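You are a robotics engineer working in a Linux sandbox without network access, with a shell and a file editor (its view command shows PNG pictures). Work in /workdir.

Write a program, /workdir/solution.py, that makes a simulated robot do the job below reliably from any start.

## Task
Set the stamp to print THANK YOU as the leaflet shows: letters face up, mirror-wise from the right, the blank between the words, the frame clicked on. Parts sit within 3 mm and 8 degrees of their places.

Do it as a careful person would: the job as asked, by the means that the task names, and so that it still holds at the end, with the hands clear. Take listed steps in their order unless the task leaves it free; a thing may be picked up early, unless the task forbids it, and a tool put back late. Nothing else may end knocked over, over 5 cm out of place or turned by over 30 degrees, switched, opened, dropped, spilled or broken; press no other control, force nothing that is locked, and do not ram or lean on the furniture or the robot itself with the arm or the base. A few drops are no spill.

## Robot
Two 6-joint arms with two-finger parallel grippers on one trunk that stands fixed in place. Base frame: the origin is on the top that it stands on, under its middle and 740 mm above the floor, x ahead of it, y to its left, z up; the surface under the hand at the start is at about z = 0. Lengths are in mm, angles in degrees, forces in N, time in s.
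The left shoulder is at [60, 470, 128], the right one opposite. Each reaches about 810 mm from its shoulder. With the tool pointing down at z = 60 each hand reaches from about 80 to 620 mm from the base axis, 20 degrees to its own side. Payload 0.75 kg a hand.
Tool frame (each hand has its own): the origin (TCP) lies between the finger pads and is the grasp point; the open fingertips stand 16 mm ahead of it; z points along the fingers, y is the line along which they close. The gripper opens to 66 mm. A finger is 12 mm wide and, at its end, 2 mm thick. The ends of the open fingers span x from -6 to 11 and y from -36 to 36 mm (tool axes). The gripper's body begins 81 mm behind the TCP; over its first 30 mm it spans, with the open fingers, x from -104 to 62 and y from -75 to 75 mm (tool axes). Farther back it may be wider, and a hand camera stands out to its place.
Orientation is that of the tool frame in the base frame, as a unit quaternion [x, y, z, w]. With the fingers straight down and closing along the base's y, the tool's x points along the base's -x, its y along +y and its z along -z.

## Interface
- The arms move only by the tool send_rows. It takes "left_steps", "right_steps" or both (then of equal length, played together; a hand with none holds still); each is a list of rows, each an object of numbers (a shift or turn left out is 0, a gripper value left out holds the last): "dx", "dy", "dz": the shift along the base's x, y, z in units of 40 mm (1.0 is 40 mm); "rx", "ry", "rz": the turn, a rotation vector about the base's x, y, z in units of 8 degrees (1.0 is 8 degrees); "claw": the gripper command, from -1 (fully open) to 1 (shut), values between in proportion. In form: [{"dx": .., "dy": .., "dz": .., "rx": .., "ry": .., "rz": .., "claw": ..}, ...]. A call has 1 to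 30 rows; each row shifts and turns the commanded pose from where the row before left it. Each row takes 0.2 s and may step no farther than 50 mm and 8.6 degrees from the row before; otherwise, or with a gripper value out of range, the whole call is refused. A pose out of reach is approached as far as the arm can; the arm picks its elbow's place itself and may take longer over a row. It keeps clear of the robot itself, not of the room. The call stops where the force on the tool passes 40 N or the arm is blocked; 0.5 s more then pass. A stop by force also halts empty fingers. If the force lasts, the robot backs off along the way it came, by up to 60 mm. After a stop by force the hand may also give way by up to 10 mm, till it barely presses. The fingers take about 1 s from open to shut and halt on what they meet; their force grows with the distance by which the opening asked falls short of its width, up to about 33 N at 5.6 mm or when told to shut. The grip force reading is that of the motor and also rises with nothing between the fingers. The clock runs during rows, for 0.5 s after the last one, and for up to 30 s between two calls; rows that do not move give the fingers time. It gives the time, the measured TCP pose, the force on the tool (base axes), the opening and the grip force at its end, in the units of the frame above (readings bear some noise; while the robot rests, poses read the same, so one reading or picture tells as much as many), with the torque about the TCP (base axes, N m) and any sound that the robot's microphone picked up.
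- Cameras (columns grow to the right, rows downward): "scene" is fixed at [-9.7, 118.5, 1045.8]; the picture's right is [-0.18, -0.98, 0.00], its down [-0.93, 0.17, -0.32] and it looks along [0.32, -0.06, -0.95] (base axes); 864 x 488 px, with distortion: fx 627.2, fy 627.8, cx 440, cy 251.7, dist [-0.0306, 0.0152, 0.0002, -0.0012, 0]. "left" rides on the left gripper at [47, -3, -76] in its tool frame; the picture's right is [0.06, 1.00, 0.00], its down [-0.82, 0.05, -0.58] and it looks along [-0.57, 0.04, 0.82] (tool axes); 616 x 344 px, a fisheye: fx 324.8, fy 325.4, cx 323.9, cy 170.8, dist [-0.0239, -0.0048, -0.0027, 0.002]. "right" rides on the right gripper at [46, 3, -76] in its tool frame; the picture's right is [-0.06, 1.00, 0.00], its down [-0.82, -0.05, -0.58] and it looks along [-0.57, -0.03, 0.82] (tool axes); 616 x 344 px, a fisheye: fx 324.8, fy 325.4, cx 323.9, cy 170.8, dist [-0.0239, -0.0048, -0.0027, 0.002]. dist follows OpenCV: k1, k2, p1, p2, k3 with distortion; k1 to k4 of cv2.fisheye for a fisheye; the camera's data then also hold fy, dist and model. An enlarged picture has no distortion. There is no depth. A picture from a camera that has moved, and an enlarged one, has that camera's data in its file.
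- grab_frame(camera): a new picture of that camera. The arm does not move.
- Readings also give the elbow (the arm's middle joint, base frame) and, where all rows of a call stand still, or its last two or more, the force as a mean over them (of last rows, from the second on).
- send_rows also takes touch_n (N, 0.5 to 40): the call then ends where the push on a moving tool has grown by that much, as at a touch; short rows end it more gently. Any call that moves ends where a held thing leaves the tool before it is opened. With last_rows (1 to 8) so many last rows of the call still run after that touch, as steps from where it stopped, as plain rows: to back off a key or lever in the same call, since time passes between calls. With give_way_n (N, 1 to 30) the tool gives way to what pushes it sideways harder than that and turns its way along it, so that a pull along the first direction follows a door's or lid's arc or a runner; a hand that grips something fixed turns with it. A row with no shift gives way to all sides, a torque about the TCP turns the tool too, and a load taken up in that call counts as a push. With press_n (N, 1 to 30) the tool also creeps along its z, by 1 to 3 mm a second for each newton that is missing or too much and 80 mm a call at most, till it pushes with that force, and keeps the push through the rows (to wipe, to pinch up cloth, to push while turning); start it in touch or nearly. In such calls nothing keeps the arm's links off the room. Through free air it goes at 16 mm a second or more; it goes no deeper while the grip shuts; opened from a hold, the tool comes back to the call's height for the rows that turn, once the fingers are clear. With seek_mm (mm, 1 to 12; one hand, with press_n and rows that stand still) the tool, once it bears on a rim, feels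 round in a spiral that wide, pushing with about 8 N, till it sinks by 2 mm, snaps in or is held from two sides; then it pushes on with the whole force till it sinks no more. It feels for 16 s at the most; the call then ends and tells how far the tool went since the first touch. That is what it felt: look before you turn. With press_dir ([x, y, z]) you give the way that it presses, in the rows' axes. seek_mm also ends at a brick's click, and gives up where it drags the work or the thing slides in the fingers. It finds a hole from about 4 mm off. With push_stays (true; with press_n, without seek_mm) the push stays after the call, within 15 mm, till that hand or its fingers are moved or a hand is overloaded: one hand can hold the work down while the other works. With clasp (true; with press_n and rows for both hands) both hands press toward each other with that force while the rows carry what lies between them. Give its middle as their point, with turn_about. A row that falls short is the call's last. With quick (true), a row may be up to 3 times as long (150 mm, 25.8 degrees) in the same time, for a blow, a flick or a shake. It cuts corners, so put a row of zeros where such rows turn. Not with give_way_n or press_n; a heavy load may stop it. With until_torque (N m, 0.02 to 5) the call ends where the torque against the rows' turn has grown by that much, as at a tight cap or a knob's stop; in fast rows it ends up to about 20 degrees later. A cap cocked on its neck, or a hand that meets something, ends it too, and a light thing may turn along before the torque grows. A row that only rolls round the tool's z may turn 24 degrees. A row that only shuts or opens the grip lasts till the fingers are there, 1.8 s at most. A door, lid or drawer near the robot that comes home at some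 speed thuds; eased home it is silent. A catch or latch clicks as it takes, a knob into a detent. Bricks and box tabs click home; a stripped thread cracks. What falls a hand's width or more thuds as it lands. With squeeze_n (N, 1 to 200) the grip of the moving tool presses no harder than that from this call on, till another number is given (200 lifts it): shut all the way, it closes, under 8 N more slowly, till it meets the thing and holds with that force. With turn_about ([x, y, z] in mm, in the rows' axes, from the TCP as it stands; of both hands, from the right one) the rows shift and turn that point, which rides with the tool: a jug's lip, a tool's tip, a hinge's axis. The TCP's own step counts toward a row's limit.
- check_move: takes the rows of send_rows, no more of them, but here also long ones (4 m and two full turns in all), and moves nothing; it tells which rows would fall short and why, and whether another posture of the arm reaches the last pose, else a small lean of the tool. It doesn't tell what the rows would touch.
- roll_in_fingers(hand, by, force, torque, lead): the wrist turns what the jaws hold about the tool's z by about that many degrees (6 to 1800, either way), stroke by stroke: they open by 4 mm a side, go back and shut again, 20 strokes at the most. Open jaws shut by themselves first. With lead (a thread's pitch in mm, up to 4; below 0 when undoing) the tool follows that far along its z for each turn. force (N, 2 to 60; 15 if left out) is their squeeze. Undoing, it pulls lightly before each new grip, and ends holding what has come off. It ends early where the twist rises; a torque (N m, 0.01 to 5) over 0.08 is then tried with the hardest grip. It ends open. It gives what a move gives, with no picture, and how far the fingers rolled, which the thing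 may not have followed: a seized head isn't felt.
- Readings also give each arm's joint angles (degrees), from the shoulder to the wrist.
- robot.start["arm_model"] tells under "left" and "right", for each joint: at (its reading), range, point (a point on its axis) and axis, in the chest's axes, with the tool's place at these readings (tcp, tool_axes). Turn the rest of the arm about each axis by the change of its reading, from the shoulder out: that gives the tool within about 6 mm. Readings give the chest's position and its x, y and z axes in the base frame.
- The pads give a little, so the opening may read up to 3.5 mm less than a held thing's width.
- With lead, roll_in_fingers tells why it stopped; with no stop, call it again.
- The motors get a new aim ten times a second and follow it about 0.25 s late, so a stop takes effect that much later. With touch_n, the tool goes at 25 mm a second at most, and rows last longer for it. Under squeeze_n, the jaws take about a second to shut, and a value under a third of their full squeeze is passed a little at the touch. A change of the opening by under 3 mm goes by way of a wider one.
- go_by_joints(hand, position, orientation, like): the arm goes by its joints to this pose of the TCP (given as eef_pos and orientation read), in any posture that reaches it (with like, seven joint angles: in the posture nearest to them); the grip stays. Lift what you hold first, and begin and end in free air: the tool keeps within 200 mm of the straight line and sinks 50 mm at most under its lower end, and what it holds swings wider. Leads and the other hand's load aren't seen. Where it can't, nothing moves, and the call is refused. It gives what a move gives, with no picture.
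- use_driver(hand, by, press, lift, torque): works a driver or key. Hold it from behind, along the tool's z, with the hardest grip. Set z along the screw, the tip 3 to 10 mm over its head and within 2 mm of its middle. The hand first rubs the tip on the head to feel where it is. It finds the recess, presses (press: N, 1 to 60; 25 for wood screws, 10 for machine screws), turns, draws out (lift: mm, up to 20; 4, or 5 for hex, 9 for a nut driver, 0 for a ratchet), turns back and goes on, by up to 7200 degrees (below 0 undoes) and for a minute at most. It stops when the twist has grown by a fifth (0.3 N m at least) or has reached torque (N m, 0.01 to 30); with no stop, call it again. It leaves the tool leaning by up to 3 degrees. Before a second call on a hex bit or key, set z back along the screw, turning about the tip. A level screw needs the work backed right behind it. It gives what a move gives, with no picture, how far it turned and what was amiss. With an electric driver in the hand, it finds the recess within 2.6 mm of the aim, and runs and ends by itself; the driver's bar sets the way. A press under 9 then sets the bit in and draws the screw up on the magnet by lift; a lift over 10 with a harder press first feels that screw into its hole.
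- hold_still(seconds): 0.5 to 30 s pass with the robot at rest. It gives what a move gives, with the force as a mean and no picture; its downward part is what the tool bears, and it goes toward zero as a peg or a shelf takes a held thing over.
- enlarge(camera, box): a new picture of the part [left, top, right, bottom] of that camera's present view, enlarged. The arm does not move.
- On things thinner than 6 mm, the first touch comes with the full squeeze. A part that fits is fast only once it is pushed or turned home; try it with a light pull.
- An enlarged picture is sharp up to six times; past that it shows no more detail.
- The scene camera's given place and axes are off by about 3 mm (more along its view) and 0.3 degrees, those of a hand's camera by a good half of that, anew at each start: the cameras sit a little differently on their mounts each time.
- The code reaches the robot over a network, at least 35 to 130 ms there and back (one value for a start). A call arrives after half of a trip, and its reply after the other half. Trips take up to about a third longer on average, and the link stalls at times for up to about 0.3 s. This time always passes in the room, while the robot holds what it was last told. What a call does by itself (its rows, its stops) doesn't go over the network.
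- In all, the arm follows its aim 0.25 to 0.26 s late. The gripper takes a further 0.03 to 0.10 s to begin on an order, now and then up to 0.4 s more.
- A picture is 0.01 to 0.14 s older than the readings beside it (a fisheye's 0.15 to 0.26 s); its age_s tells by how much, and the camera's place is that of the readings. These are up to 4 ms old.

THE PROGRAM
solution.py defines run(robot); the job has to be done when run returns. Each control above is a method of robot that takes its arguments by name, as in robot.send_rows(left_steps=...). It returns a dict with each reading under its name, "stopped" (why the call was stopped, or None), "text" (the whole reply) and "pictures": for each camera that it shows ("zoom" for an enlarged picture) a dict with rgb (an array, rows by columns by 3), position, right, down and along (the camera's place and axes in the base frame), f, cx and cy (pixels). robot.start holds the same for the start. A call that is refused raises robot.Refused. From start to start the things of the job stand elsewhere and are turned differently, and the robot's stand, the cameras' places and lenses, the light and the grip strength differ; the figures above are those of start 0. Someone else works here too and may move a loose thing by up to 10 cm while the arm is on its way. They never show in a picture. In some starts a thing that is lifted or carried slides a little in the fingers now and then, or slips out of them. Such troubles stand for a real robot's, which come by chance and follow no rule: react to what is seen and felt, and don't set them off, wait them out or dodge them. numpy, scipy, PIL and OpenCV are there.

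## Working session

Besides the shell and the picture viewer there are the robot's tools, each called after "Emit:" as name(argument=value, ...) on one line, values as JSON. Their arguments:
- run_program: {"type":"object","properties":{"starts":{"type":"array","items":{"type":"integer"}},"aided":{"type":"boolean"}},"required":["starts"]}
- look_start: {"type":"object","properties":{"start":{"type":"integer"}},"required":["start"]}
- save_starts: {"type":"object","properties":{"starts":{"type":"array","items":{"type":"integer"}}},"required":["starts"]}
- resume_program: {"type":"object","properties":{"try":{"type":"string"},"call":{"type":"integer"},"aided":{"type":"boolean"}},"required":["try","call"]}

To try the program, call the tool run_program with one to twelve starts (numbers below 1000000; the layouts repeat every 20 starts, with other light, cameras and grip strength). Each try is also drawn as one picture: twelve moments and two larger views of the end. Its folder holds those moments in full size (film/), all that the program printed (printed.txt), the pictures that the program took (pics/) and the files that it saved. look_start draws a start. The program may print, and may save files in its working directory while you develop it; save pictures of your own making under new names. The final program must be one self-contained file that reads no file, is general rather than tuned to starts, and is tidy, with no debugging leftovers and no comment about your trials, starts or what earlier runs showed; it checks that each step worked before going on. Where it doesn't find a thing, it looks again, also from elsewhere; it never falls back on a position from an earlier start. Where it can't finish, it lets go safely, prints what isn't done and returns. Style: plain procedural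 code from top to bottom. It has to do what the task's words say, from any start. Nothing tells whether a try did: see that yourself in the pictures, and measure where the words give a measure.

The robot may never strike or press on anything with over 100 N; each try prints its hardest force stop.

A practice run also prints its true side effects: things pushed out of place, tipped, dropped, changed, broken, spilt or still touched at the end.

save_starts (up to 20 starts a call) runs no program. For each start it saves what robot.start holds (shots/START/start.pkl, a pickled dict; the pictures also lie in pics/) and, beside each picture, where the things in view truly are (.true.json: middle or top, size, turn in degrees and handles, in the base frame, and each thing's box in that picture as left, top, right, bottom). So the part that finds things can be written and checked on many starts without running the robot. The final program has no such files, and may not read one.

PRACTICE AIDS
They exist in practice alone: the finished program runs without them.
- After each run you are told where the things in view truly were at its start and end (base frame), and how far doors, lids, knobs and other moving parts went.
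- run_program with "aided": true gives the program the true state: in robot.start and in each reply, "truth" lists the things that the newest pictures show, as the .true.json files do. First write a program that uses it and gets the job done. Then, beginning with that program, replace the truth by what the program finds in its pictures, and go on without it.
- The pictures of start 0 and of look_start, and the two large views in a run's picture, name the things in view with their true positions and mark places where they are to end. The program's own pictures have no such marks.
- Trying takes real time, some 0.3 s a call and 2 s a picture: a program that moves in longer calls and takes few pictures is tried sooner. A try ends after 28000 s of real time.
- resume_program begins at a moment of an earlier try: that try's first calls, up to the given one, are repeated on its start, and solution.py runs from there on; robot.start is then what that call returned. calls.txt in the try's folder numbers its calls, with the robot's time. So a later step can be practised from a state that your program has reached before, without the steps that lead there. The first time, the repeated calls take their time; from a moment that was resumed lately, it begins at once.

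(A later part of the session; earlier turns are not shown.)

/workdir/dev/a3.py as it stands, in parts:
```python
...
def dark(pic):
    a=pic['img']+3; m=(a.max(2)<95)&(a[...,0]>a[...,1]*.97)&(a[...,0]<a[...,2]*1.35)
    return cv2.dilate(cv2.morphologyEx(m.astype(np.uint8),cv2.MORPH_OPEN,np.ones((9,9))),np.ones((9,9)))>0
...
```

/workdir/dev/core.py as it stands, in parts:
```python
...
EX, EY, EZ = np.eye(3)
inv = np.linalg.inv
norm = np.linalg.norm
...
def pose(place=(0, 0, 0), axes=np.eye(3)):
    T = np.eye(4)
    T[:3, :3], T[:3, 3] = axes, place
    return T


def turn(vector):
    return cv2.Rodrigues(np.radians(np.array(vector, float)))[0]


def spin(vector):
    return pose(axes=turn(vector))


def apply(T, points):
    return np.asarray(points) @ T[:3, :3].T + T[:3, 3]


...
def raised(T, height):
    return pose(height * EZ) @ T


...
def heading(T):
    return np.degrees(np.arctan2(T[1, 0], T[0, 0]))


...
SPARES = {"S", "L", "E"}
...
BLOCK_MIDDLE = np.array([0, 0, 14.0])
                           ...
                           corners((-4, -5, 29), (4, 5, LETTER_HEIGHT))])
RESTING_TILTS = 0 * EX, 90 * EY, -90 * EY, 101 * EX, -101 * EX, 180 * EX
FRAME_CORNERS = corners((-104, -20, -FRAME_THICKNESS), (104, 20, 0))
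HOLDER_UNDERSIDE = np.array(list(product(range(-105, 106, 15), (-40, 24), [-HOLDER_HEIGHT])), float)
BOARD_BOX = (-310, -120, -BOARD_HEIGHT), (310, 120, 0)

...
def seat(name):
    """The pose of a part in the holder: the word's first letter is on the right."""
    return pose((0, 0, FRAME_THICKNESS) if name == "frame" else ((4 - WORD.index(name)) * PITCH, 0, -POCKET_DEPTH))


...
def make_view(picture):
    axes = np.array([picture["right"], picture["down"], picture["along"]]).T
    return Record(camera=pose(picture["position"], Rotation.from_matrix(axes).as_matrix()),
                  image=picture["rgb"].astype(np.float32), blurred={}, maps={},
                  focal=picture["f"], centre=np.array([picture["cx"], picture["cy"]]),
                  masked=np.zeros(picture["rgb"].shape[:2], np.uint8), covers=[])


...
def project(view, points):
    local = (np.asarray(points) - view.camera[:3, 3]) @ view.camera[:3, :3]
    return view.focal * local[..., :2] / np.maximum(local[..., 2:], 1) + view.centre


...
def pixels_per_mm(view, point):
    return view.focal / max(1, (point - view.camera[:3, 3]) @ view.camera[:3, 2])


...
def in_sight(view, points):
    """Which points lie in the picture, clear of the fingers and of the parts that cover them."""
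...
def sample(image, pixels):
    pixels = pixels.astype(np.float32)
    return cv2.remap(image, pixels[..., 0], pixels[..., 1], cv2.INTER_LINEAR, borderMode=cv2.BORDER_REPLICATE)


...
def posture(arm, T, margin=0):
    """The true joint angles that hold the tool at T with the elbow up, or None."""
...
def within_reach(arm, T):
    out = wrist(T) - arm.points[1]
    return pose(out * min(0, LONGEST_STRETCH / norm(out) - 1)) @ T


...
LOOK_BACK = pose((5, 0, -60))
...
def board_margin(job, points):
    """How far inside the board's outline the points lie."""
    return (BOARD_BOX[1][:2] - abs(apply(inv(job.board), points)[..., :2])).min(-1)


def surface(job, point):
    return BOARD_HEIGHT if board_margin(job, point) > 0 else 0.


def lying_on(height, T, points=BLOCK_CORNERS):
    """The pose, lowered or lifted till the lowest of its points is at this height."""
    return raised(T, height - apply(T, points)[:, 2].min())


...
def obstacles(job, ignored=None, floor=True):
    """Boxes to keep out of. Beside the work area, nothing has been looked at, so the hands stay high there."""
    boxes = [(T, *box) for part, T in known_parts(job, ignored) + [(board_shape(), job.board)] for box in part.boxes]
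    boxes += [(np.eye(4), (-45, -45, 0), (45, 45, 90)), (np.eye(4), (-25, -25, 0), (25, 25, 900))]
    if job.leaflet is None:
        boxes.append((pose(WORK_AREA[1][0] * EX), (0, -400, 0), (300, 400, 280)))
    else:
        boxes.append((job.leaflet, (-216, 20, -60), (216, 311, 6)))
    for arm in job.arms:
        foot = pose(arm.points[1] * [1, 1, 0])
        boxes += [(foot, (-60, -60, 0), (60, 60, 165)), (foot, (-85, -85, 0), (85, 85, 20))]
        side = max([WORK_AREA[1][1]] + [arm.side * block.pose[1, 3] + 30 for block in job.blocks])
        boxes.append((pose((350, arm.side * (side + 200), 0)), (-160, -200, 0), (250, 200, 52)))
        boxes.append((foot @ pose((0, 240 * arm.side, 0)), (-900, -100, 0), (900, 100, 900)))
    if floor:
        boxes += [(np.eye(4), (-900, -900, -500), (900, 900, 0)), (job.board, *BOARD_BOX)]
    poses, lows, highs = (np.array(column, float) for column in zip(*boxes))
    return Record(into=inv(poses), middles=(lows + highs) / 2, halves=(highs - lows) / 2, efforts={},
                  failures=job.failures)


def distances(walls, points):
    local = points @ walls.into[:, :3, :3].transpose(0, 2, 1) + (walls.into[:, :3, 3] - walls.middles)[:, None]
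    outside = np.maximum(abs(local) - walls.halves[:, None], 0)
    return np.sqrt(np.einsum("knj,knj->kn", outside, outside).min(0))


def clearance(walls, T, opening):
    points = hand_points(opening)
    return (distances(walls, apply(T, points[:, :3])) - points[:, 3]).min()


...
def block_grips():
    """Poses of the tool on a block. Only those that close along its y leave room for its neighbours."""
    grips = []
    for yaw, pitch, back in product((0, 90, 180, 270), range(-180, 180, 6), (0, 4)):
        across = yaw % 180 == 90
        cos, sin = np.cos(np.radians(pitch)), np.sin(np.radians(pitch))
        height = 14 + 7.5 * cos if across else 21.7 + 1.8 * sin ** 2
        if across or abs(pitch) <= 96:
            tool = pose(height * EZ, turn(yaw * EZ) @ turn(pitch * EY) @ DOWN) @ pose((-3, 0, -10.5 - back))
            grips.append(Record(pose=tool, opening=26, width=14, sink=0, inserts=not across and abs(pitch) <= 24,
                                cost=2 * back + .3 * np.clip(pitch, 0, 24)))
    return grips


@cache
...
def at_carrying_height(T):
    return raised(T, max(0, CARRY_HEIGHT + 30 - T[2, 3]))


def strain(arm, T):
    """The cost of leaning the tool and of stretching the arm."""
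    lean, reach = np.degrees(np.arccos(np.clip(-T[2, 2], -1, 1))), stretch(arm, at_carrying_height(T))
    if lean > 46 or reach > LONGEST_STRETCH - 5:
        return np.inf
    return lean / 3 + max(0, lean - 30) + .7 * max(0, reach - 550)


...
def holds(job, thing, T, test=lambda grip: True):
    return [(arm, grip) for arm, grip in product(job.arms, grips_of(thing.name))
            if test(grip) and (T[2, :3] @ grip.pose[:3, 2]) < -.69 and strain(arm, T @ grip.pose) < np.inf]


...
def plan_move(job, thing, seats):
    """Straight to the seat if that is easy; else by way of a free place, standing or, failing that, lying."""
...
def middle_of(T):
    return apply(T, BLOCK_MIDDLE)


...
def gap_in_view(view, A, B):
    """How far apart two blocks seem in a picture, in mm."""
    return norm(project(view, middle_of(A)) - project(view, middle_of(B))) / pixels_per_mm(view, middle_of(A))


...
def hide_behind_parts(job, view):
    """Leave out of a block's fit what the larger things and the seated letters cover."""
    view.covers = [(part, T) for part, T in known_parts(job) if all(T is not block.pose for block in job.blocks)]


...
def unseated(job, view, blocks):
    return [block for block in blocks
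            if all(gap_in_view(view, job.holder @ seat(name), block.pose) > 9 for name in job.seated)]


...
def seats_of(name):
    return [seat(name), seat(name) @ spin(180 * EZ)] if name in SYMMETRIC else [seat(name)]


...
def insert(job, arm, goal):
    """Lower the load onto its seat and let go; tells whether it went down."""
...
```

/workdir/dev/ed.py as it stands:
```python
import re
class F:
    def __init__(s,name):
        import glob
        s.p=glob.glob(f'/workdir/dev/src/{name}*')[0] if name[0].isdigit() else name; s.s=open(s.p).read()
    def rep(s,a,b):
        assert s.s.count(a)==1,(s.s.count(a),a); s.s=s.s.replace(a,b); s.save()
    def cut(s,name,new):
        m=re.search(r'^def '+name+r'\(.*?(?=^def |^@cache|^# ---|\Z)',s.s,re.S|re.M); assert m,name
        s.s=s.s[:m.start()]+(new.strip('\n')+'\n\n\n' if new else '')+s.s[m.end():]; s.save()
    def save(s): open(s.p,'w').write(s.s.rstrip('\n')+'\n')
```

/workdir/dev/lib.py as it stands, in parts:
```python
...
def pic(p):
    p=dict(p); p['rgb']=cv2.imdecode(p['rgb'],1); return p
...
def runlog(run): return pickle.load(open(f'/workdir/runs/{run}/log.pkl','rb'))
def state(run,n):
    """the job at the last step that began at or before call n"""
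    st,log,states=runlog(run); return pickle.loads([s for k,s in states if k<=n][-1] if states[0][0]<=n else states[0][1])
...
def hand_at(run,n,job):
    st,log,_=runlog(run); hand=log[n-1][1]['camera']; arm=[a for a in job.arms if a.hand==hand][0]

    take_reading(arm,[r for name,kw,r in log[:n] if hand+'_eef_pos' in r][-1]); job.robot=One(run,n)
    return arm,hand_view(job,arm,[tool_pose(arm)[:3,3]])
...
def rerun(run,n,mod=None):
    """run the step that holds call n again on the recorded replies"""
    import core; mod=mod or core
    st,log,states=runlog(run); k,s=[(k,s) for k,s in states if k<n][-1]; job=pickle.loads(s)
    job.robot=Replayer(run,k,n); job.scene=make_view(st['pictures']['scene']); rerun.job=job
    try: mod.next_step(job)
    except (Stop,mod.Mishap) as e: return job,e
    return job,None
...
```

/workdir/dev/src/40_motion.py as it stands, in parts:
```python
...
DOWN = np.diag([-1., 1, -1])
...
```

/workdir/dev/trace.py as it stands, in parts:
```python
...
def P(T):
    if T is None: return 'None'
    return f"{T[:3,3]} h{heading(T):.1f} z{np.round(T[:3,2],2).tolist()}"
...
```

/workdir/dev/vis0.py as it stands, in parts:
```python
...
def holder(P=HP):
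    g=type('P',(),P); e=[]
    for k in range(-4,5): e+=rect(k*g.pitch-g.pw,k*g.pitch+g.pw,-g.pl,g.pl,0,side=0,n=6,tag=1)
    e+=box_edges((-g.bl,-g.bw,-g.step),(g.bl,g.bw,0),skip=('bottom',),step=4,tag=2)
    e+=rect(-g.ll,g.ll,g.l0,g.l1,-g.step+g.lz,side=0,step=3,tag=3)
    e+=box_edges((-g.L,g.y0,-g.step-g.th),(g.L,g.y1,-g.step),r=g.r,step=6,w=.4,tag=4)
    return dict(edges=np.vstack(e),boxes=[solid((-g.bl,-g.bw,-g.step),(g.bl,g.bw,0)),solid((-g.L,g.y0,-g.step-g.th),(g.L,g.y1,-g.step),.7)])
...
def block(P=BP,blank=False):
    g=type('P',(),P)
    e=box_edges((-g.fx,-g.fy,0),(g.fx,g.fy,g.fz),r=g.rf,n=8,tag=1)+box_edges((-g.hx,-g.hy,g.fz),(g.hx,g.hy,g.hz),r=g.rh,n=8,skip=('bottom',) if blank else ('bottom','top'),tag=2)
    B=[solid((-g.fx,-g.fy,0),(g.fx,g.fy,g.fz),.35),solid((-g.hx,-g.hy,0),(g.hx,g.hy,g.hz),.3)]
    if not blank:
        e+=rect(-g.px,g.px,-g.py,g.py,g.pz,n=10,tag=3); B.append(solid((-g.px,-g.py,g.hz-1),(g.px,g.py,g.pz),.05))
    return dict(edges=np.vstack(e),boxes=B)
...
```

View /workdir/v/a.png

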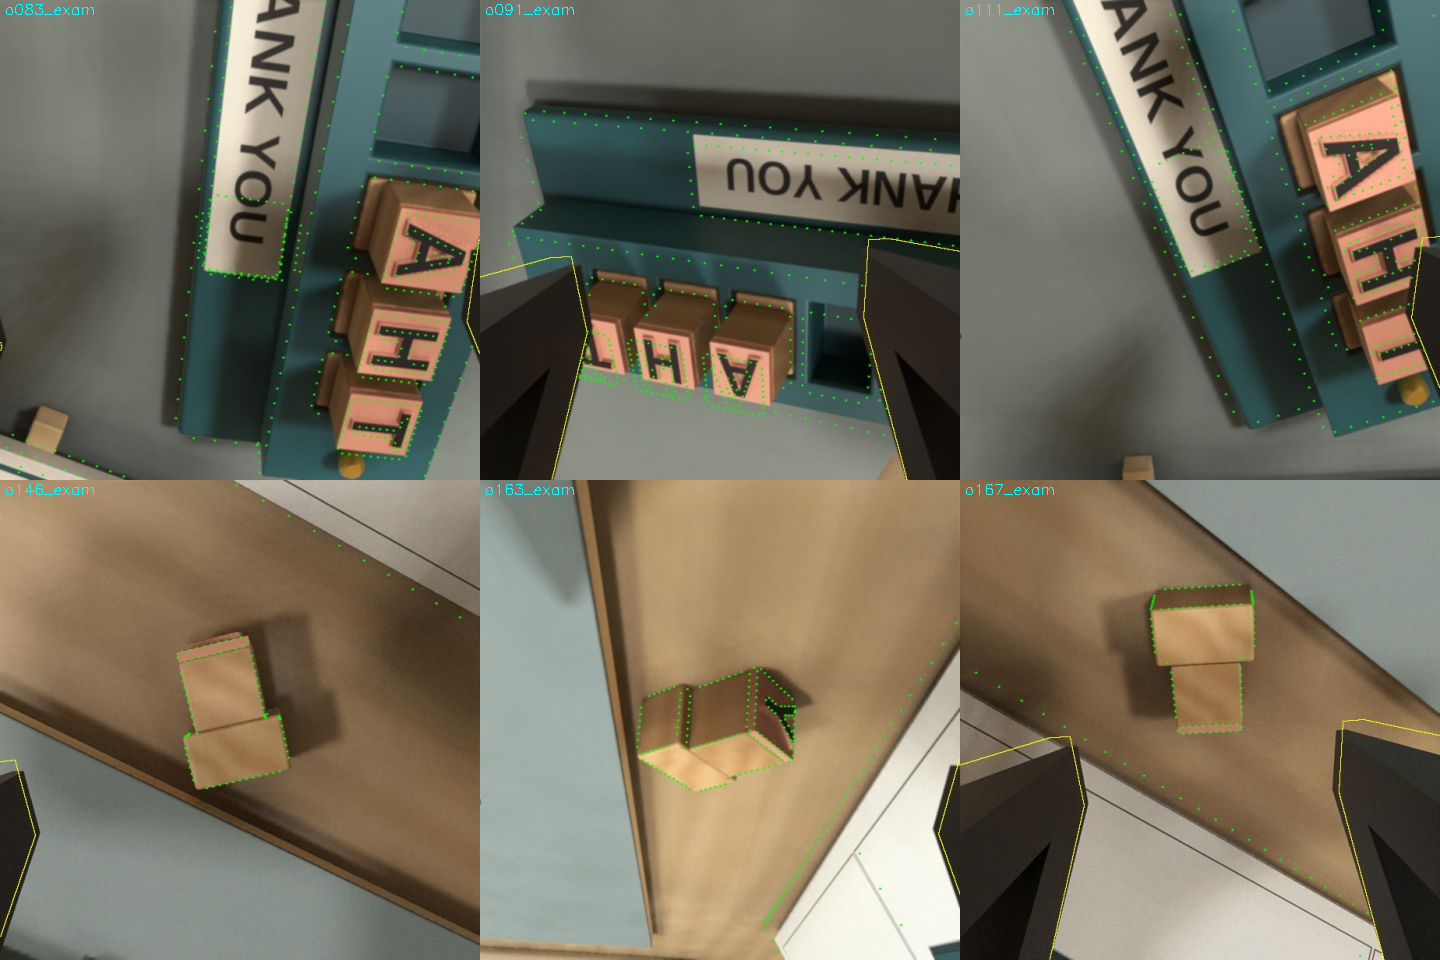

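```bash
cd /workdir && export OMP_NUM_THREADS=1 OPENBLAS_NUM_THREADS=1 && cat > dev/q3.py <<'E'
from lib import *
import re,os
np.set_printoptions(precision=2,suppress=True,linewidth=200)
LABEL=np.array(list(product(range(-56,57,4),(-37,-25),[-17.6])),float)
BP=np.array(list(product((-5, 0, 5), (-5, 0, 5), (3, 9, 15, 22))),float)
def warmth(view,points):
    points=points[in_sight(view,points)]
    if len(points)<8: return None
    red,_,blue=sample(view.image,project(view,points)[None])[0].T
    return np.log((red+10)/(blue+10))
H=[];S=[]
for d in sorted(glob.glob('/workdir/runs/01[45]_start*')):
    run=d.split('/')[-1]; st,log,states=runlog(run); h=[]; sc=[]
    for f in sorted(glob.glob(d+'/o*_conf.jpg'))[:9]:
        n=int(os.path.basename(f)[1:4]); job=state(run,n); arm,v=hand_at(run,n,job)
        w=warmth(v,apply(job.holder,LABEL))
        if w is None or not job.seated: continue
        b=warmth(v,apply(job.holder@seat(job.seated[-1]),BP+[0,0,5]))
        if b is None: continue
        h.append((np.median(w),np.percentile(b,70)-np.median(w),np.percentile(w,90)-np.median(w)))
    job=pickle.loads(states[1][1]); P=[pic(x['pictures']['zoom']) for name,kw,x in log[:states[1][0]] if name=='enlarge' and kw['camera']=='scene']
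    for p in P[1:]:
        v=make_view(p); v.camera=job.levelling@v.camera
        w=warmth(v,apply(job.holder,LABEL)) if job.holder is not None else None
        if w is None: continue
        for k in job.blocks:
            b=warmth(v,apply(k.pose,BP))
            if b is not None: sc.append((np.median(w),np.percentile(b,70)-np.median(w),k.name,k.pose[:2,3].round()))
    h=np.array(h); runlog.cache_clear()
    print(run,'hand label',h[:,0].min().round(2),h[:,0].max().round(2),'block-label min',h[:,1].min().round(2),'label spread',h[:,2].max().round(2),'| scene',[(round(float(a),2),round(float(b),2),c) for a,b,c,_ in sorted(sc,key=lambda x:x[1])[:2]]) if len(h) else print(run)
run='015_start62'
for n in (83,111,131):
    job=state(run,n); arm,v=hand_at(run,n,job); k=[b for b in job.blocks if b.name is None and b.checked][0]
    w=warmth(v,apply(job.holder,LABEL)); b=warmth(v,apply(k.pose,BP)); print(n,np.median(w),np.percentile(b,70)-np.median(w))
E
cd dev && python q3.py
```

```text
014_start40 hand label 0.12 0.28 block-label min 0.4 label spread 0.23 | scene [(0.03, 0.49, 'blank'), (0.09, 0.51, 'blank')]
014_start41 hand label 0.09 0.37 block-label min 0.21 label spread 0.18 | scene [(0.14, 0.36, 'A'), (0.11, 0.42, 'A')]
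014_start42 hand label 0.14 0.4 block-label min 0.29 label spread 0.22 | scene [(0.16, 0.01, None), (0.13, 0.04, None)]
014_start43 hand label 0.06 0.11 block-label min 0.43 label spread 0.05 | scene [(0.07, 0.52, None), (-0.1, 0.58, None)]
014_start44 hand label 0.09 0.13 block-label min 0.47 label spread 0.03 | scene [(-0.0, 0.36, 'blank'), (0.01, 0.37, 'blank')]
014_start45 hand label 0.13 0.29 block-label min 0.44 label spread 0.23 | scene [(0.01, 0.46, 'E'), (0.07, 0.49, 'E')]
014_start46 hand label 0.14 0.21 block-label min 0.47 label spread 0.02 | scene [(0.09, 0.48, 'T'), (0.09, 0.5, 'T')]
014_start47 hand label 0.1 0.13 block-label min 0.45 label spread 0.07 | scene [(0.11, 0.55, 'K'), (0.11, 0.55, 'K')]
014_start48 hand label 0.13 0.19 block-label min 0.45 label spread 0.03 | scene [(0.17, 0.52, 'E'), (0.18, 0.53, 'E')]
014_start49 hand label 0.09 0.19 block-label min 0.49 label spread 0.06 | scene [(0.03, 0.55, 'S'), (0.03, 0.6, 'K')]
014_start50 hand label 0.06 0.09 block-label min 0.48 label spread 0.03 | scene [(0.05, 0.35, 'Y'), (0.05, 0.36, 'Y')]
014_start51 hand label 0.0 0.16 block-label min 0.47 label spread 0.14 | scene [(0.05, 0.29, 'A'), (0.02, 0.32, 'A')]
015_start52 hand label 0.08 0.23 block-label min 0.46 label spread 0.05 | scene [(-0.02, 0.42, 'U'), (-0.02, 0.42, 'H')]
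015_start53 hand label 0.1 0.13 block-label min 0.44 label spread 0.12 | scene [(0.11, 0.45, None), (0.11, 0.45, None)]
015_start54 hand label 0.07 0.11 block-label min 0.48 label spread 0.15 | scene [(0.07, 0.38, 'Y'), (0.07, 0.38, 'Y')]
015_start55 hand label 0.11 0.23 block-label min 0.37 label spread 0.22 | scene [(0.15, 0.39, 'H'), (0.16, 0.42, 'H')]
015_start56 hand label -0.0 0.1 block-label min 0.43 label spread 0.22 | scene [(0.04, 0.39, 'T'), (0.04, 0.39, 'T')]
015_start57 hand label 0.16 0.19 block-label min 0.47 label spread 0.14 | scene [(0.13, 0.56, 'E'), (0.13, 0.57, 'E')]
015_start58 hand label -0.08 0.08 block-label min 0.46 label spread 0.03 | scene [(0.16, 0.4, 'Y'), (0.16, 0.4, 'Y')]
015_start59 hand label -0.02 0.1 block-label min 0.47 label spread 0.12 | scene [(-0.04, 0.43, 'N'), (-0.05, 0.44, 'N')]
015_start60 hand label 0.09 0.17 block-label min 0.42 label spread 0.23 | scene [(-0.01, 0.44, 'blank'), (0.02, 0.45, 'blank')]
015_start61 hand label 0.02 0.3 block-label min 0.2 label spread 0.22 | scene [(0.02, 0.39, 'A'), (0.02, 0.41, 'A')]
015_start62 hand label 0.18 0.36 block-label min 0.25 label spread 0.18 | scene [(0.17, 0.02, None), (0.14, 0.02, None)]
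015_start63 hand label 0.02 0.12 block-label min 0.43 label spread 0.13 | scene [(0.02, 0.37, None), (-0.0, 0.39, None)]
83 0.17488992 0.17967564
111 0.17712021 0.06701252
131 0.17409639 0.075105
```

```bash
cd /workdir && ls dev/src runs | tail -22 | tr '\n' ' ' && grep -n "unseated\|woodiness" dev/src/* && cat dev/build.py && sed -n 1,40p dev/m16.py
```

```text
014_start42 014_start43 014_start44 014_start45 014_start46 014_start47 014_start48 014_start49 014_start50 014_start51 015_start52 015_start53 015_start54 015_start55 015_start56 015_start57 015_start58 015_start59 015_start60 015_start61 015_start62 015_start63 dev/src/50_survey.py:79:def woodiness(view, T):
dev/src/50_survey.py:133:        elif score > .26 and woodiness(view, T) > .2:
dev/src/50_survey.py:139:    return distinct(view, [block for block in blocks if block.score > least and woodiness(view, block.pose) > .55])
dev/src/50_survey.py:183:    return unseated(job, view, blocks)
dev/src/50_survey.py:186:def unseated(job, view, blocks):
dev/src/70_job.py:99:    found = distinct(view, unseated(job, view, found))
import sys,glob
tail=sys.argv[1:]
src='\n\n\n'.join(open(f).read().strip('\n') for f in sorted(glob.glob('/workdir/dev/src/[0-9]*.py')))+'\n'
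open('/workdir/dev/core.py','w').write(src)
if tail!=['none']:
    open('/workdir/solution.py','w').write(src+''.join(open('/workdir/dev/'+t).read() for t in tail))
from lib import *
import core,sys,copy
np.set_printoptions(precision=1,suppress=True,linewidth=200)
X=[Record(**d) for f in sorted(glob.glob('/workdir/dev/exam_013*.pkl')) for d in pickle.load(open(f,'rb'))]
def tname(k): return 'blank' if 'blank' in k else k[7].upper()
def match(d,T,tol=16):
    B={k:v for k,v in d.truth.items() if 'block' in k}
    k=min(B,key=lambda k:norm(middle_of(T)-B[k]['centre'])); return (tname(k),B[k]) if norm(middle_of(T)-B[k]['centre'])<tol else (None,None)
def colours(view,T):
    P=apply(T,list(product((-5,0,5),(-5,0,5),(3,9,15,22)))); k=in_sight(view,P)
    if k.sum()<5: return np.zeros(3)
    r,g,b=sample(view.image,project(view,P[k])[None])[0].T
    return np.array([k.mean(),((r>1.05*g)&(r>1.12*b)).mean(),((r<1.02*g)&(g>40)).mean()])
def face(view,T):
    x,y=np.meshgrid(*[np.arange(-21,22)/5]*2); f=apply(T,np.dstack([x,y,np.full(x.shape,LETTER_HEIGHT)]))
    p=sample(view.image,project(view,f))[...,0]; d,l=np.percentile(p,(8,92)); return d/l
if __name__=='__main__':
    out=[]
    for d in X[int(sys.argv[1])::2]:
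        v=view_of(d); job=copy.deepcopy(d.job) if d.kind=='search' else d.job
        if d.kind=='search': v.masked=cv2.dilate(v.masked,np.ones((25,25))); found=blocks_in(job,v,d.thorough)
        elif len(sys.argv)>2: continue
        else:
            try: found=[examine_block(job,d.arm,v,d.block)]
            except Mishap: found=[]; print('MISHAP',d.run,d.n)
        for b in found:
            if b is None: out.append((d.run[-2:],d.n,d.kind,match(d,d.block.pose)[0],'NOTHING')); continue
            v2=view_of(d); 
            if d.kind=='exam': v2.camera=tool_pose(d.arm)@d.arm.mount
            v2.covers=[]
            out.append((d.run[-2:],d.n,d.kind,match(d,b.pose,22 if d.kind=='search' else 16)[0],b.name,b.clarity,b.score,b.share,colours(v2,b.pose),face(v2,b.pose),b.pose))
    pickle.dump(out,open(f'/tmp/ex{sys.argv[1]}.pkl','wb'))
```

```bash
cd /workdir && export OMP_NUM_THREADS=1 OPENBLAS_NUM_THREADS=1 && cat > /tmp/e2.py <<'E'
import sys; sys.path.insert(0,'/workdir/dev')
from ed import *
F('20').rep('''RESTING_TILTS =''','''BLOCK_INSIDE = np.array(list(product((-5, 0, 5), (-5, 0, 5), (3, 9, 15, 22))), float)
RESTING_TILTS =''')
F('20').rep('''BOARD_BOX =''','''LABEL_MARGINS = np.array(list(product(range(-56, 57, 4), (-37, -25), [-17.6])), float)
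BOARD_BOX =''')
F('50').cut('woodiness','''
def colours_at(view, points):
    """Red, green and blue at those of the points that are in sight."""
    return sample(view.image, project(view, points)[None])[0][in_sight(view, points)].T


def woodiness(view, T):
    """The share of a block that looks warm in colour, less the share that looks cool; the type is just dark."""
    red, green, blue = colours_at(view, apply(T, BLOCK_INSIDE))
    warm, cool = (red > 1.05 * green) & (red > 1.12 * blue), (red < 1.02 * green) & (green > 40)
    return (warm.sum() - cool.sum()) / max(len(red), 12)


def is_label(view, holder, T):
    """In warm light the holder's label can pass for a block; a true block is still warmer in colour."""
    label, middle = apply(holder, LABEL_MARGINS), middle_of(T)
    gap = norm(project(view, label) - project(view, middle), axis=1).min() / pixels_per_mm(view, middle)
    paper, wood = (np.log((red + 10) / (blue + 10))
                   for red, _, blue in (colours_at(view, label), colours_at(view, apply(T, BLOCK_INSIDE))))
    return gap < 12 and len(paper) > 11 and len(wood) > 0 and np.percentile(wood, 70) < np.median(paper) + .17
''')
F('50').cut('unseated','''
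def loose_ones(job, view, blocks):
    """Leave out the fits that lie on a seated letter or on the holder's label."""
    return [block for block in blocks if job.holder is None or not is_label(view, job.holder, block.pose)
            and all(gap_in_view(view, job.holder @ seat(name), block.pose) > 9 for name in job.seated)]
''')
F('50').rep('return unseated(job, view, blocks)','return loose_ones(job, view, blocks)')
F('70').rep('unseated(job, view, found)','loose_ones(job, view, found)')
E
python /tmp/e2.py && python dev/build.py trace.py && cat > dev/q4.py <<'E'
from lib import *
import core
np.set_printoptions(precision=1,suppress=True,linewidth=200)
for run in ('015_start62','014_start42'):
    st,log,states=runlog(run)
    job=pickle.loads(states[1][1]); P=[pic(x['pictures']['zoom']) for name,kw,x in log[:states[1][0]] if name=='enlarge' and kw['camera']=='scene']
    print(run,[(b.name,b.pose[:3,3].round()) for b in job.blocks if b.name is None])
    for p in P[1:]:
        v=make_view(p); v.camera=job.levelling@v.camera; hide_behind_parts(job,v)
        print([b.name for b in job.blocks if is_label(v,job.holder,b.pose)],end=' ')
    print()
for n in (83,111,131):
    job,e=rerun('015_start62',n); print(n,e,[(b.name,b.pose[:3,3].round()) for b in job.blocks if b.name is None],len(job.phantoms))
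job=state('015_start60',146); b=[b for b in job.blocks if b.name is None][0]; walls=obstacles(job,b); out=[]
for arm,grip in holds(job,b,b.pose):
    T=b.pose@grip.pose
    gaps=[clearance(walls,way,grip.opening) for way in (T, T @ pose(-20 * EZ), T @ LOOK_BACK, raised(T, 30))]
    ok=all(posture(arm,w,8) is not None for w in (T, at_carrying_height(T), within_reach(arm, T @ LOOK_BACK)))
    out.append((min(gaps),arm.hand,np.array(gaps),ok,T[:3,2].round(2).tolist(),grip.pose[:3,2].round(2).tolist(),round(strain(arm,T))))
for o in sorted(out,key=lambda o:-o[0])[:10]: print(o[1:])
print(len(out),job.leaflet[:3,3],heading(job.leaflet))
E
cd dev && python q4.py
```

```text
015_start62 [(None, array([283., -64.,   9.]))]
[None] [None] [] [None] [] [] [] [] [] [None] [None] [] [] [] [None] [] 
014_start42 [(None, array([285., -51.,  16.])), (None, array([176.,  84.,   7.]))]
[None] [None] [None] [None] [] [] [] [] [] [] [None] [] [] [] [] [] [] [] 
83 None [(None, array([288., -59.,  15.]))] 0
111 None [] 1
131 None [(None, array([185.,  74.,   7.]))] 1
('right', array([ 3.1, 17.5, 35.3, 22. ]), False, [0.03, 0.06, -1.0], [0.99, -0.0, 0.1], 27)
('right', array([ 0. , 15.4, 33.2, 19.9]), False, [0.03, 0.06, -1.0], [0.99, -0.0, 0.1], 28)
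2 [523.4 -97.7  -0. ] -90.91113799008568
```

```bash
cd /workdir && export OMP_NUM_THREADS=1 OPENBLAS_NUM_THREADS=1 && cp -r dev/src dev/src_v7 && cat > dev/q5.py <<'E'
from lib import *
import sys
np.set_printoptions(precision=1,suppress=True,linewidth=200)
rng=np.random.default_rng(int(sys.argv[1])); job=state('015_start60',146); job.blocks=[b for b in job.blocks if b.name in SPARES]; job.failures=[]
bad=0;N=int(sys.argv[2]);t=time.process_time()
for i in range(N):
    while True:
        p=np.array([rng.uniform(400,490),rng.uniform(-330,330),0]) if i%3 else np.array([rng.uniform(70,400),rng.uniform(-390,390),0])
        tilt=RESTING_TILTS[rng.integers(1,5)]; yaw=rng.uniform(0,360)
        T=lying_on(surface(job,p),pose(p)@spin(yaw*EZ)@spin(tilt)@pose(-BLOCK_MIDDLE))
        w=obstacles(job,floor=False)
        if distances(w,(p+15*EZ)[None])[0]>32 and abs(board_margin(job,p))>16 and norm(p)<540: break
    b=Record(name='Y',pose=T,clarity=1,checked=True); job.blocks.append(b)
    plan=plan_move(job,b,seats_of('Y')); job.blocks.pop()
    if plan is None: bad+=1; print('none',p[:2],tilt,T[:3,2].round(2).tolist())
print(bad,'of',N,time.process_time()-t)
E
cd dev && (timeout 550 python q5.py 1 40 > /tmp/a1.txt & timeout 550 python q5.py 2 40 > /tmp/a2.txt; wait); cat /tmp/a1.txt /tmp/a2.txt
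```

```text
none [ 236.3 -377. ] [ 0. 90.  0.] [0.98, -0.18, 0.0]
none [ 489.9 -157. ] [ 0. 90.  0.] [0.58, -0.81, 0.0]
2 of 40 359.14959452200003
0 of 40 355.391716504
```

```bash
cd /workdir && export OMP_NUM_THREADS=1 OPENBLAS_NUM_THREADS=1 && cat > /tmp/e3.py <<'E'
import sys; sys.path.insert(0,'/workdir/dev')
from ed import *
F('45').rep('''    """Poses of the tool on a block. Only those that close along its y leave room for its neighbours."""
    grips = []
    for yaw, pitch, back in product((0, 90, 180, 270), range(-180, 180, 6), (0, 4)):
        across = yaw % 180 == 90
        cos, sin = np.cos(np.radians(pitch)), np.sin(np.radians(pitch))
        height = 14 + 7.5 * cos if across else 21.7 + 1.8 * sin ** 2
        if across or abs(pitch) <= 96:
            tool = pose(height * EZ, turn(yaw * EZ) @ turn(pitch * EY) @ DOWN) @ pose((-3, 0, -10.5 - back))
            grips.append(Record(pose=tool, opening=26, width=14, sink=0, inserts=not across and abs(pitch) <= 24,
                                cost=2 * back + .3 * np.clip(pitch, 0, 24)))
    return grips
''','''    """Poses of the tool on a block. Only those that close along its y leave room for its neighbours."""
    grips = []
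    for yaw, pitch, back in product((0, 90, 180, 270), range(-180, 180, 6), (0, 4)):
        across = yaw % 180 == 90
        on_foot = not across and abs(pitch) > 96
        cos, sin = np.cos(np.radians(pitch)), np.sin(np.radians(pitch))
        height = 14 + 7.5 * cos if across else 6.5 if on_foot else 21.7 + 1.8 * sin ** 2
        tool = pose(height * EZ, turn(yaw * EZ) @ turn(pitch * EY) @ DOWN) @ pose((-3, 0, -10.5 - back))
        grips.append(Record(pose=tool, opening=26 + 6 * on_foot, width=14 + 6 * on_foot, sink=0,
                            inserts=not across and abs(pitch) <= 24,
                            cost=2 * back + .3 * np.clip(pitch, 0, 24) + 10 * on_foot))
    return grips
''')
E
python /tmp/e3.py && python dev/build.py trace.py && cat > dev/q6.py <<'E'
from lib import *
np.set_printoptions(precision=1,suppress=True,linewidth=200)
job=state('015_start60',146); real=[b for b in job.blocks if b.name is None][0]; job.blocks=[b for b in job.blocks if b.name in SPARES]; job.failures=[]
cases=[real.pose]
for p,z in (((236.3,-377),(.98,-.18)),((489.9,-157),(.58,-.81))):
    p=np.r_[p,0]; cases.append(lying_on(surface(job,p),pose(p)@spin(np.degrees(np.arctan2(z[1],z[0]))*EZ)@spin(90*EY)@pose(-BLOCK_MIDDLE)))
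for T in cases:
    b=Record(name='Y',pose=T,clarity=1,checked=True); job.blocks.append(b); t=time.process_time()
    plan=plan_move(job,b,seats_of('Y')); print(T[:3,3],plan and (plan.arm.hand,round(plan.cost),plan.detail.grip.width,plan.detail.grip.pose[:3,2].round(2).tolist(),plan.poses[0][:3,2].round(2).tolist(),plan.detail.rest[:3,3],plan.detail.rest[:3,2].round(2).tolist()),time.process_time()-t)
    if plan is None:
        walls=obstacles(job,b); out=[]
        for arm,grip in holds(job,b,b.pose):
            T=b.pose@grip.pose
            gaps=[clearance(walls,way,grip.opening) for way in (T, T @ pose(-20 * EZ), T @ LOOK_BACK, raised(T, 30))]
            ok=[posture(arm,w,8) is not None for w in (T, at_carrying_height(T), within_reach(arm, T @ LOOK_BACK))]
            j=posture(arm,T,-40)
            out.append((min(gaps),arm.hand,np.array(gaps),ok,T[:3,2].round(2).tolist(),grip.pose[:3,2].round(2).tolist(),round(strain(arm,T)),j))
        for o in sorted(out,key=lambda o:-o[0]-20*all(o[3]))[:8]: print('  ',o[1:])
    job.blocks.pop()
print(job.arms[1].limits.T)
E
cd dev && python q6.py
```

```text
[472.5 -97.5   6.4] None 13.444502658000001
   ('right', array([-0.3, 12.9, 47.5, 24.3]), [True, True, True], [0.27, 0.25, -0.93], [0.91, 0.0, 0.41], 7, array([41.9, 34.5, 82.3,  0.7, 41.8,  2.5]))
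   ('right', array([-0.3, 14. , 50.7, 24.8]), [True, True, True], [0.19, 0.19, -0.96], [0.95, 0.0, 0.31], 5, array([41.7, 37.8, 74.7,  1. , 52. ,  2.2]))
   ('right', array([-0.3, 14.9, 53.6, 25.2]), [True, True, True], [0.11, 0.12, -0.99], [0.98, 0.0, 0.21], 7, array([41.6, 42. , 66.2,  1.3, 62.4,  2. ]))
   ('right', array([-0.4, 11.6, 43.5, 23.9]), [True, True, True], [0.34, 0.31, -0.89], [0.87, 0.0, 0.5], 9, array([42. , 31.8, 89.1,  0.1, 31.7,  3. ]))
   ('right', array([-0.6, 10.2, 37.7, 23.6]), [True, True, True], [0.41, 0.37, -0.83], [0.81, 0.0, 0.59], 15, array([42.2, 29.9, 95.1, -1. , 21.6,  4.2]))
   ('right', array([-0.6,  8.1, 40.3, 20.5]), [True, True, True], [0.34, 0.31, -0.89], [0.87, 0.0, 0.5], 9, array([42. , 32.5, 88.7,  0.1, 31.4,  3. ]))
   ('right', array([-0.6,  9.2, 43.8, 20.7]), [True, True, True], [0.27, 0.25, -0.93], [0.91, 0.0, 0.41], 7, array([41.9, 35.1, 82. ,  0.7, 41.5,  2.5]))
   ('right', array([-0.6, 10.1, 47. , 20.9]), [True, True, True], [0.19, 0.19, -0.96], [0.95, 0.0, 0.31], 5, array([41.7, 38.4, 74.6,  1. , 51.6,  2.2]))
[ 222.5 -374.5    7.2] None 13.669907998000001
   ('right', array([-3. ,  5.5, 22.1,  9. ]), [True, True, True], [0.1, -0.02, -0.99], [0.99, 0.0, 0.1], 2, array([ 29.6, -15. , 150.1,  -5.9,  40.5,  44.3]))
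   ('right', array([-3. ,  2.3, 19.2,  6.8]), [True, True, True], [0.0, -0.0, -1.0], [1.0, 0.0, -0.0], 0, array([ 25.7, -10.9, 147.1,   0. ,  43.9,  36. ]))
   ('right', array([-3. ,  4.6, 21.5,  8.4]), [True, True, True], [0.0, -0.0, -1.0], [1.0, 0.0, -0.0], 0, array([ 25.7, -11.7, 146.8,   0. ,  45. ,  36. ]))
   ('right', array([-3. ,  3.8, 20.4,  7.8]), [True, True, True], [-0.1, 0.02, -0.99], [0.99, 0.0, -0.1], 2, array([ 22.4,  -8. , 143.4,   4.3,  49.8,  29.8]))
   ('right', array([-3. ,  1.7, 19. ,  7.1]), [True, True, True], [-0.2, 0.04, -0.98], [0.98, 0.0, -0.21], 4, array([ 19.6,  -4.1, 140. ,   7.3,  54.8,  25.2]))
   ('right', array([-3. ,  1.7, 16.3,  7.1]), [True, True, True], [-0.2, 0.04, -0.98], [0.98, -0.0, -0.21], 4, array([  20.4,   -5.2,  141. ,    7.5,   54.8, -154.1]))
   ('right', array([-3. ,  3.8, 18.4,  7.8]), [True, True, True], [-0.1, 0.02, -0.99], [0.99, -0.0, -0.1], 2, array([  23.3,   -9.1,  144.3,    4.3,   49.8, -149.3]))
   ('right', array([-3. ,  2.3, 17.6,  6.8]), [True, True, True], [-0.0, -0.0, -1.0], [1.0, -0.0, -0.0], 0, array([  26.8,  -11.9,  148. ,   -0. ,   43.8, -142.9]))
[ 481.7 -145.6    7.2] ('right', 67, 20, [0.98, 0.0, 0.21], [0.12, -0.17, -0.98], array([161. ,  34.7,   7.2]), [1.0, 0.0, 0.0]) 9.689090517000004
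[[-175. -104.    2. -175. -105. -175.]
 [ 175.   70.  178.  175.  126.  175.]]
```

```bash
cd /workdir && export OMP_NUM_THREADS=1 OPENBLAS_NUM_THREADS=1 && cat > /tmp/e4.py <<'E'
import sys; sys.path.insert(0,'/workdir/dev')
from ed import *
F('45').rep('opening=26 + 6 * on_foot, width=14 + 6 * on_foot','opening=26 + 3 * on_foot, width=14 + 6 * on_foot')
F('45').rep('''    """Boxes to keep out of. Beside the work area, nothing has been looked at, so the hands stay high there."""
''','''    """Boxes to keep out of, a little narrower after each dead end.

    Beside the work area, nothing has been looked at, so the hands stay high there.
    """
''')
F('45').rep('''    return Record(into=inv(poses), middles=(lows + highs) / 2, halves=(highs - lows) / 2, efforts={},
                  failures=job.failures)
''','''    halves = np.maximum((highs - lows) / 2 - 1.5 * job.dead_ends * (EX + EY), 1)
    return Record(into=inv(poses), middles=(lows + highs) / 2, halves=halves, efforts={}, failures=job.failures)
''')
E
python /tmp/e4.py && python dev/build.py trace.py && cd dev && sed -i 's/^for T in cases:/for T,job.dead_ends in ((cases[0],0),(cases[1],1),(cases[1],2),(cases[1],3)):/; s/\[:8\]: print/[:1]: print/' q6.py && python q6.py; grep -n "dead_ends" lib.py
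```

```text
[472.5 -97.5   6.4] None 11.342419186
   ('right', array([-0.3, 12.9, 47.5, 24.3]), [True, True, True], [0.27, 0.25, -0.93], [0.91, 0.0, 0.41], 7, array([41.9, 34.5, 82.3,  0.7, 41.8,  2.5]))
[ 222.5 -374.5    7.2] None 9.046357609
   ('right', array([-2.4,  7. , 23.4, 10.4]), [True, True, True], [0.1, -0.02, -0.99], [0.99, 0.0, 0.1], 2, array([ 29.6, -15. , 150.1,  -5.9,  40.5,  44.3]))
[ 222.5 -374.5    7.2] None 10.649924903999999
   ('right', array([-0.9,  8.5, 24.6, 11.8]), [True, True, True], [0.1, -0.02, -0.99], [0.99, 0.0, 0.1], 2, array([ 29.6, -15. , 150.1,  -5.9,  40.5,  44.3]))
[ 222.5 -374.5    7.2] ('right', 86, 14, [0.99, 0.0, 0.1], [0.1, -0.02, -0.99], array([161. ,   0. ,   7.2]), [1.0, 0.0, 0.0]) 12.427241126999995
[[-175. -104.    2. -175. -105. -175.]
 [ 175.   70.  178.  175.  126.  175.]]
```

```bash
cd /workdir && export OMP_NUM_THREADS=1 OPENBLAS_NUM_THREADS=1 && sed -i 's|/ 2 - 1.5 \* job.dead_ends \* (EX + EY), 1)|/ 2 - 2 * job.dead_ends * (EX + EY), 1)|' dev/src/45_plan.py && python dev/build.py trace.py && cd dev && sed -i 's/^for T,job.dead_ends in .*/for T,job.dead_ends in ((cases[0],1),(cases[0],2),(cases[1],2)):/' q6.py && python q6.py; cd ..; bash dev/lg.sh 015_start56 38 75 | cut -c1-150; bash dev/lg.sh 015_start58 236 280 | cut -c1-170
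```

```text
[472.5 -97.5   6.4] ('right', 99, 20, [0.98, 0.0, 0.21], [0.11, 0.12, -0.99], array([161. ,  34.7,   7.2]), [1.0, 0.0, 0.0]) 11.344108242
[472.5 -97.5   6.4] ('right', 66, 20, [0.98, 0.0, 0.21], [0.11, 0.12, -0.99], array([171.3,  51.4,   7.2]), [0.5, 0.87, 0.0]) 11.817805625
[ 222.5 -374.5    7.2] None 11.915345773999999
   ('right', array([ 0.1,  9.3, 25.4, 12.8]), [True, True, True], [0.1, -0.02, -0.99], [0.99, 0.0, 0.1], 2, array([ 29.6, -15. , 150.1,  -5.9,  40.5,  44.3]))
[[-175. -104.    2. -175. -105. -175.]
 [ 175.   70.  178.  175.  126.  175.]]
[38 101.3s ] = approach [0.3 0.2 -0. ]
[39 101.3s ] = cmp err [0.3 0.4 17. -0.1 -0.7 0. ] held [0.2 -0.3 -0.1 0.1 -0.8 -0.1] sc [0.84, 0.8, 0.8]
[41 103.2s ] = cmp err [0. 0.2 5.6 -0.2 -0.3 0. ] held [0.4 -0.3 -0. 0.1 -0.1 -0.1] sc [0.78, 0.8, 0.8]
[44 107.1s ] = insert True
[45 107.1s ] = confirm_seat [-0.5 -0.2 0.1 -0. -0.4 0. ] seated ('T',) sc [0.82, 0.82, 0.83]
[45 107.1s ] move_on H [260.7 93.9 9. ] h174.4 up cl1.00 sc1.25
[45 107.1s ] = plan_move left cost 18 seat True grip [1.9 0. 32.5] h180.0 z[0.1, 0.0, -0.99] tool [258.8 94.1 41.5] h-5.6 z[-0.1, 0.01, -0.99] -> [278
[49 119.2s ] = approach [-0.2 -0.1 -1.4]
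[50 119.2s ] = ex_block H [259.1 93.2 9.2] h174.6 up cl1.00 sc1.27 bias [0. 1.4 -2.2 -4.9 3.4 -1. ]
[51 122.1s ] = approach [0.3 -0.3 -0.4]
[52 123.6s ] = grasp True open 13.9 held [-0.4 -0.2 -0.4 0.3 -0.1 0.2]
[54 131.4s ] = approach [-1. 1. -4.6]
[55 131.4s ] = cmp W err [-1.5 -2.9 33.7 -0.3 0.8 -0.6] held [0.3 0.1 -1.1 -0.1 -0.1 0.2] sc [0.93, 0.87, 0.87]
[56 134.3s ] = approach [0.4 -0.7 1.6]
[57 134.3s ] = cmp err [0.4 -0.7 18.8 0.2 0. 0. ] held [0.3 0.2 -1.2 -0.2 -0.2 0. ] sc [0.91, 0.8, 0.8]
[59 136.4s ] = cmp err [-0.3 -0.5 11.3 0.9 -3.9 0.3] held [0.4 0.2 -1.3 -0.2 -0.2 0. ] sc [0.61, 0.61, 0.82]
[61 140.1s ] = approach [1.1 0.1 1.6]
[62 140.1s ] = cmp err [3.3 0.1 14.4 -0.2 3.6 0.1] held [0.3 0.2 -1.2 -0.3 -0.2 0.1] sc [0.71, 0.71, 0.81]
[63 143.3s ] = approach [0.7 0.6 -0.2]
[64 143.3s ] = cmp err [0.9 0.9 15.4 -0.2 0.5 -0.3] held [0.3 0.2 -1.2 -0.3 -0.2 -0. ] sc [0.91, 0.78, 0.78]
[66 145.1s ] = cmp err [-0.8 0.7 11. 0.3 -2.1 -0.1] held [0.4 0.2 -1.2 -0.3 -0.1 -0. ] sc [0.59, 0.59, 0.75]
[68 149.0s ] = approach [-0.1 -0.8 0.6]
[69 149.0s ] = cmp err [2. -1.5 13.7 -0.3 2.9 -0.6] held [0.3 0.2 -1.2 -0.4 -0.2 0. ] sc [0.71, 0.71, 0.77]
[70 152.2s ] = approach [0.4 -0.2 0.2]
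[71 152.2s ] = cmp err [0.1 0. 16.3 0.3 -0. 0.1] held [0.3 0.2 -1.2 -0.4 -0.2 -0. ] sc [0.91, 0.74, 0.74]
[73 154.2s ] = cmp err [-0.1 -0.1 10.2 0.6 -1.6 0.3] held [0.4 0.2 -1.2 -0.4 -0.1 -0. ] sc [0.9, 0.74, 0.75]
[75 157.7s ] = approach [1. 0.6 0.3]
[237 504.7s ] = grasp True open 38.6 held [1.1 -0. 0.1 0.5 0.1 0.1]
[238 511.2s ] = approach [1.9 -1.3 0.8]
[239 511.2s ] = cmp W err [-1.6 -0.2 47.3 0.9 -0.2 -0.8] held [0.4 0.1 -1.9 1.4 0.7 0.3] sc [0.83, 0.85, 0.85]
[240 514.9s ] = approach [-0.4 0.9 -0.7]
[241 514.9s ] = cmp err [-0.3 -0.7 21.4 0.6 -0.1 0. ] held [0.4 0.1 -1.9 1.4 0.7 0.3] sc [0.83, 0.82, 0.82]
[243 517.3s ] = cmp err [1.2 -1.1 13.6 3.3 2.3 0.1] held [0.5 0.1 -2. 1.4 0.7 0.3] sc [0.85, 0.66, 0.85]
[246 522.1s ] = insert True
[247 522.1s ] = confirm_seat [0.2 -0.4 11.2 0.5 3.4 0.4] seated ('T', 'H', 'A', 'N', 'K', 'blank', 'Y', 'O', 'U') sc [0.71, 0.84, 0.9]
[247 522.1s ] move_on frame [224. -22.9 51.2] h-123.1 z[-0.05, -0.07, 1.0] cl0.00 sc0.00
[247 522.1s ] = plan_move right cost 9 seat True grip [3. 0. 8.5] h180.0 z[0.0, 0.0, -1.0] tool [221.9 -26. 59.4] h56.9 z[0.05, 0.07, -1.0] -> [222.8 -25.5 52.4] h56.5 z[
[249 530.3s ] = approach [-0.3 0.7 2.5]
[250 530.3s ] = ex_frame frame [223.2 -22.8 51.3] h-123.3 z[-0.05, -0.08, 1.0] cl0.00 sc0.00
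[251 533.2s ] = approach [-0.1 -1.8 -1.3]
[252 534.6s ] = grasp True open 38.6 held [1.7 -0. -1.2 0.2 0.2 0. ]
[253 537.0s ] = approach [-0.6 1.3 0.1]
[254 537.0s ] = cmp W err [-0.2 -0.6 43.1 -0.5 1.3 -0.2] held [0.5 -0.1 -1.5 0.5 0.1 0. ] sc [0.85, 0.88, 0.88]
[255 540.5s ] = approach [-1. 0.9 -0.6]
[256 540.5s ] = cmp err [0. -1.5 21.4 0.2 -0.3 -0.2] held [0.2 -0.1 -1.4 0.4 0.2 0. ] sc [0.83, 0.88, 0.88]
[257 543.5s ] = approach [0.8 -0.1 -0.2]
[258 543.5s ] = cmp err [-0.3 0.8 21.7 0.4 -0. 0.4] held [0.1 -0.1 -1.4 0.3 0.2 0. ] sc [0.82, 0.91, 0.91]
[259 546.6s ] = approach [-0.4 -2.1 0.2]
[260 548.6s ] = approach [-0.4 0.5 0.1]
[261 548.6s ] = cmp err [-0.2 -0.5 22.4 0. 0.1 0.2] held [0.2 -0.1 -1.5 0.3 0.2 0. ] sc [0.84, 0.89, 0.89]
[263 551.0s ] = cmp err [-1.4 -0.8 11.3 0.1 0.1 0.2] held [0.4 -0.1 -1.4 0.1 0.1 0. ] sc [0.85, 0.88, 0.88]
[266 556.0s ] = insert True
[267 556.0s ] = confirm_seat [-0.9 0.3 1.7 -0.1 -0.2 -0.2] seated ('T', 'H', 'A', 'N', 'K', 'blank', 'Y', 'O', 'U', 'frame') sc [0.92, 0.92, 0.88]
[267 556.0s ] press_frame 
[268 559.0s ] = approach [-0.1 -1.1 1.2]
[270 562.7s ] = approach [0.9 1. -1.2]
[271 564.9s ] HEARD heard: snap
[275 574.8s ] = press_frame True
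[275 574.8s ] leave 
```

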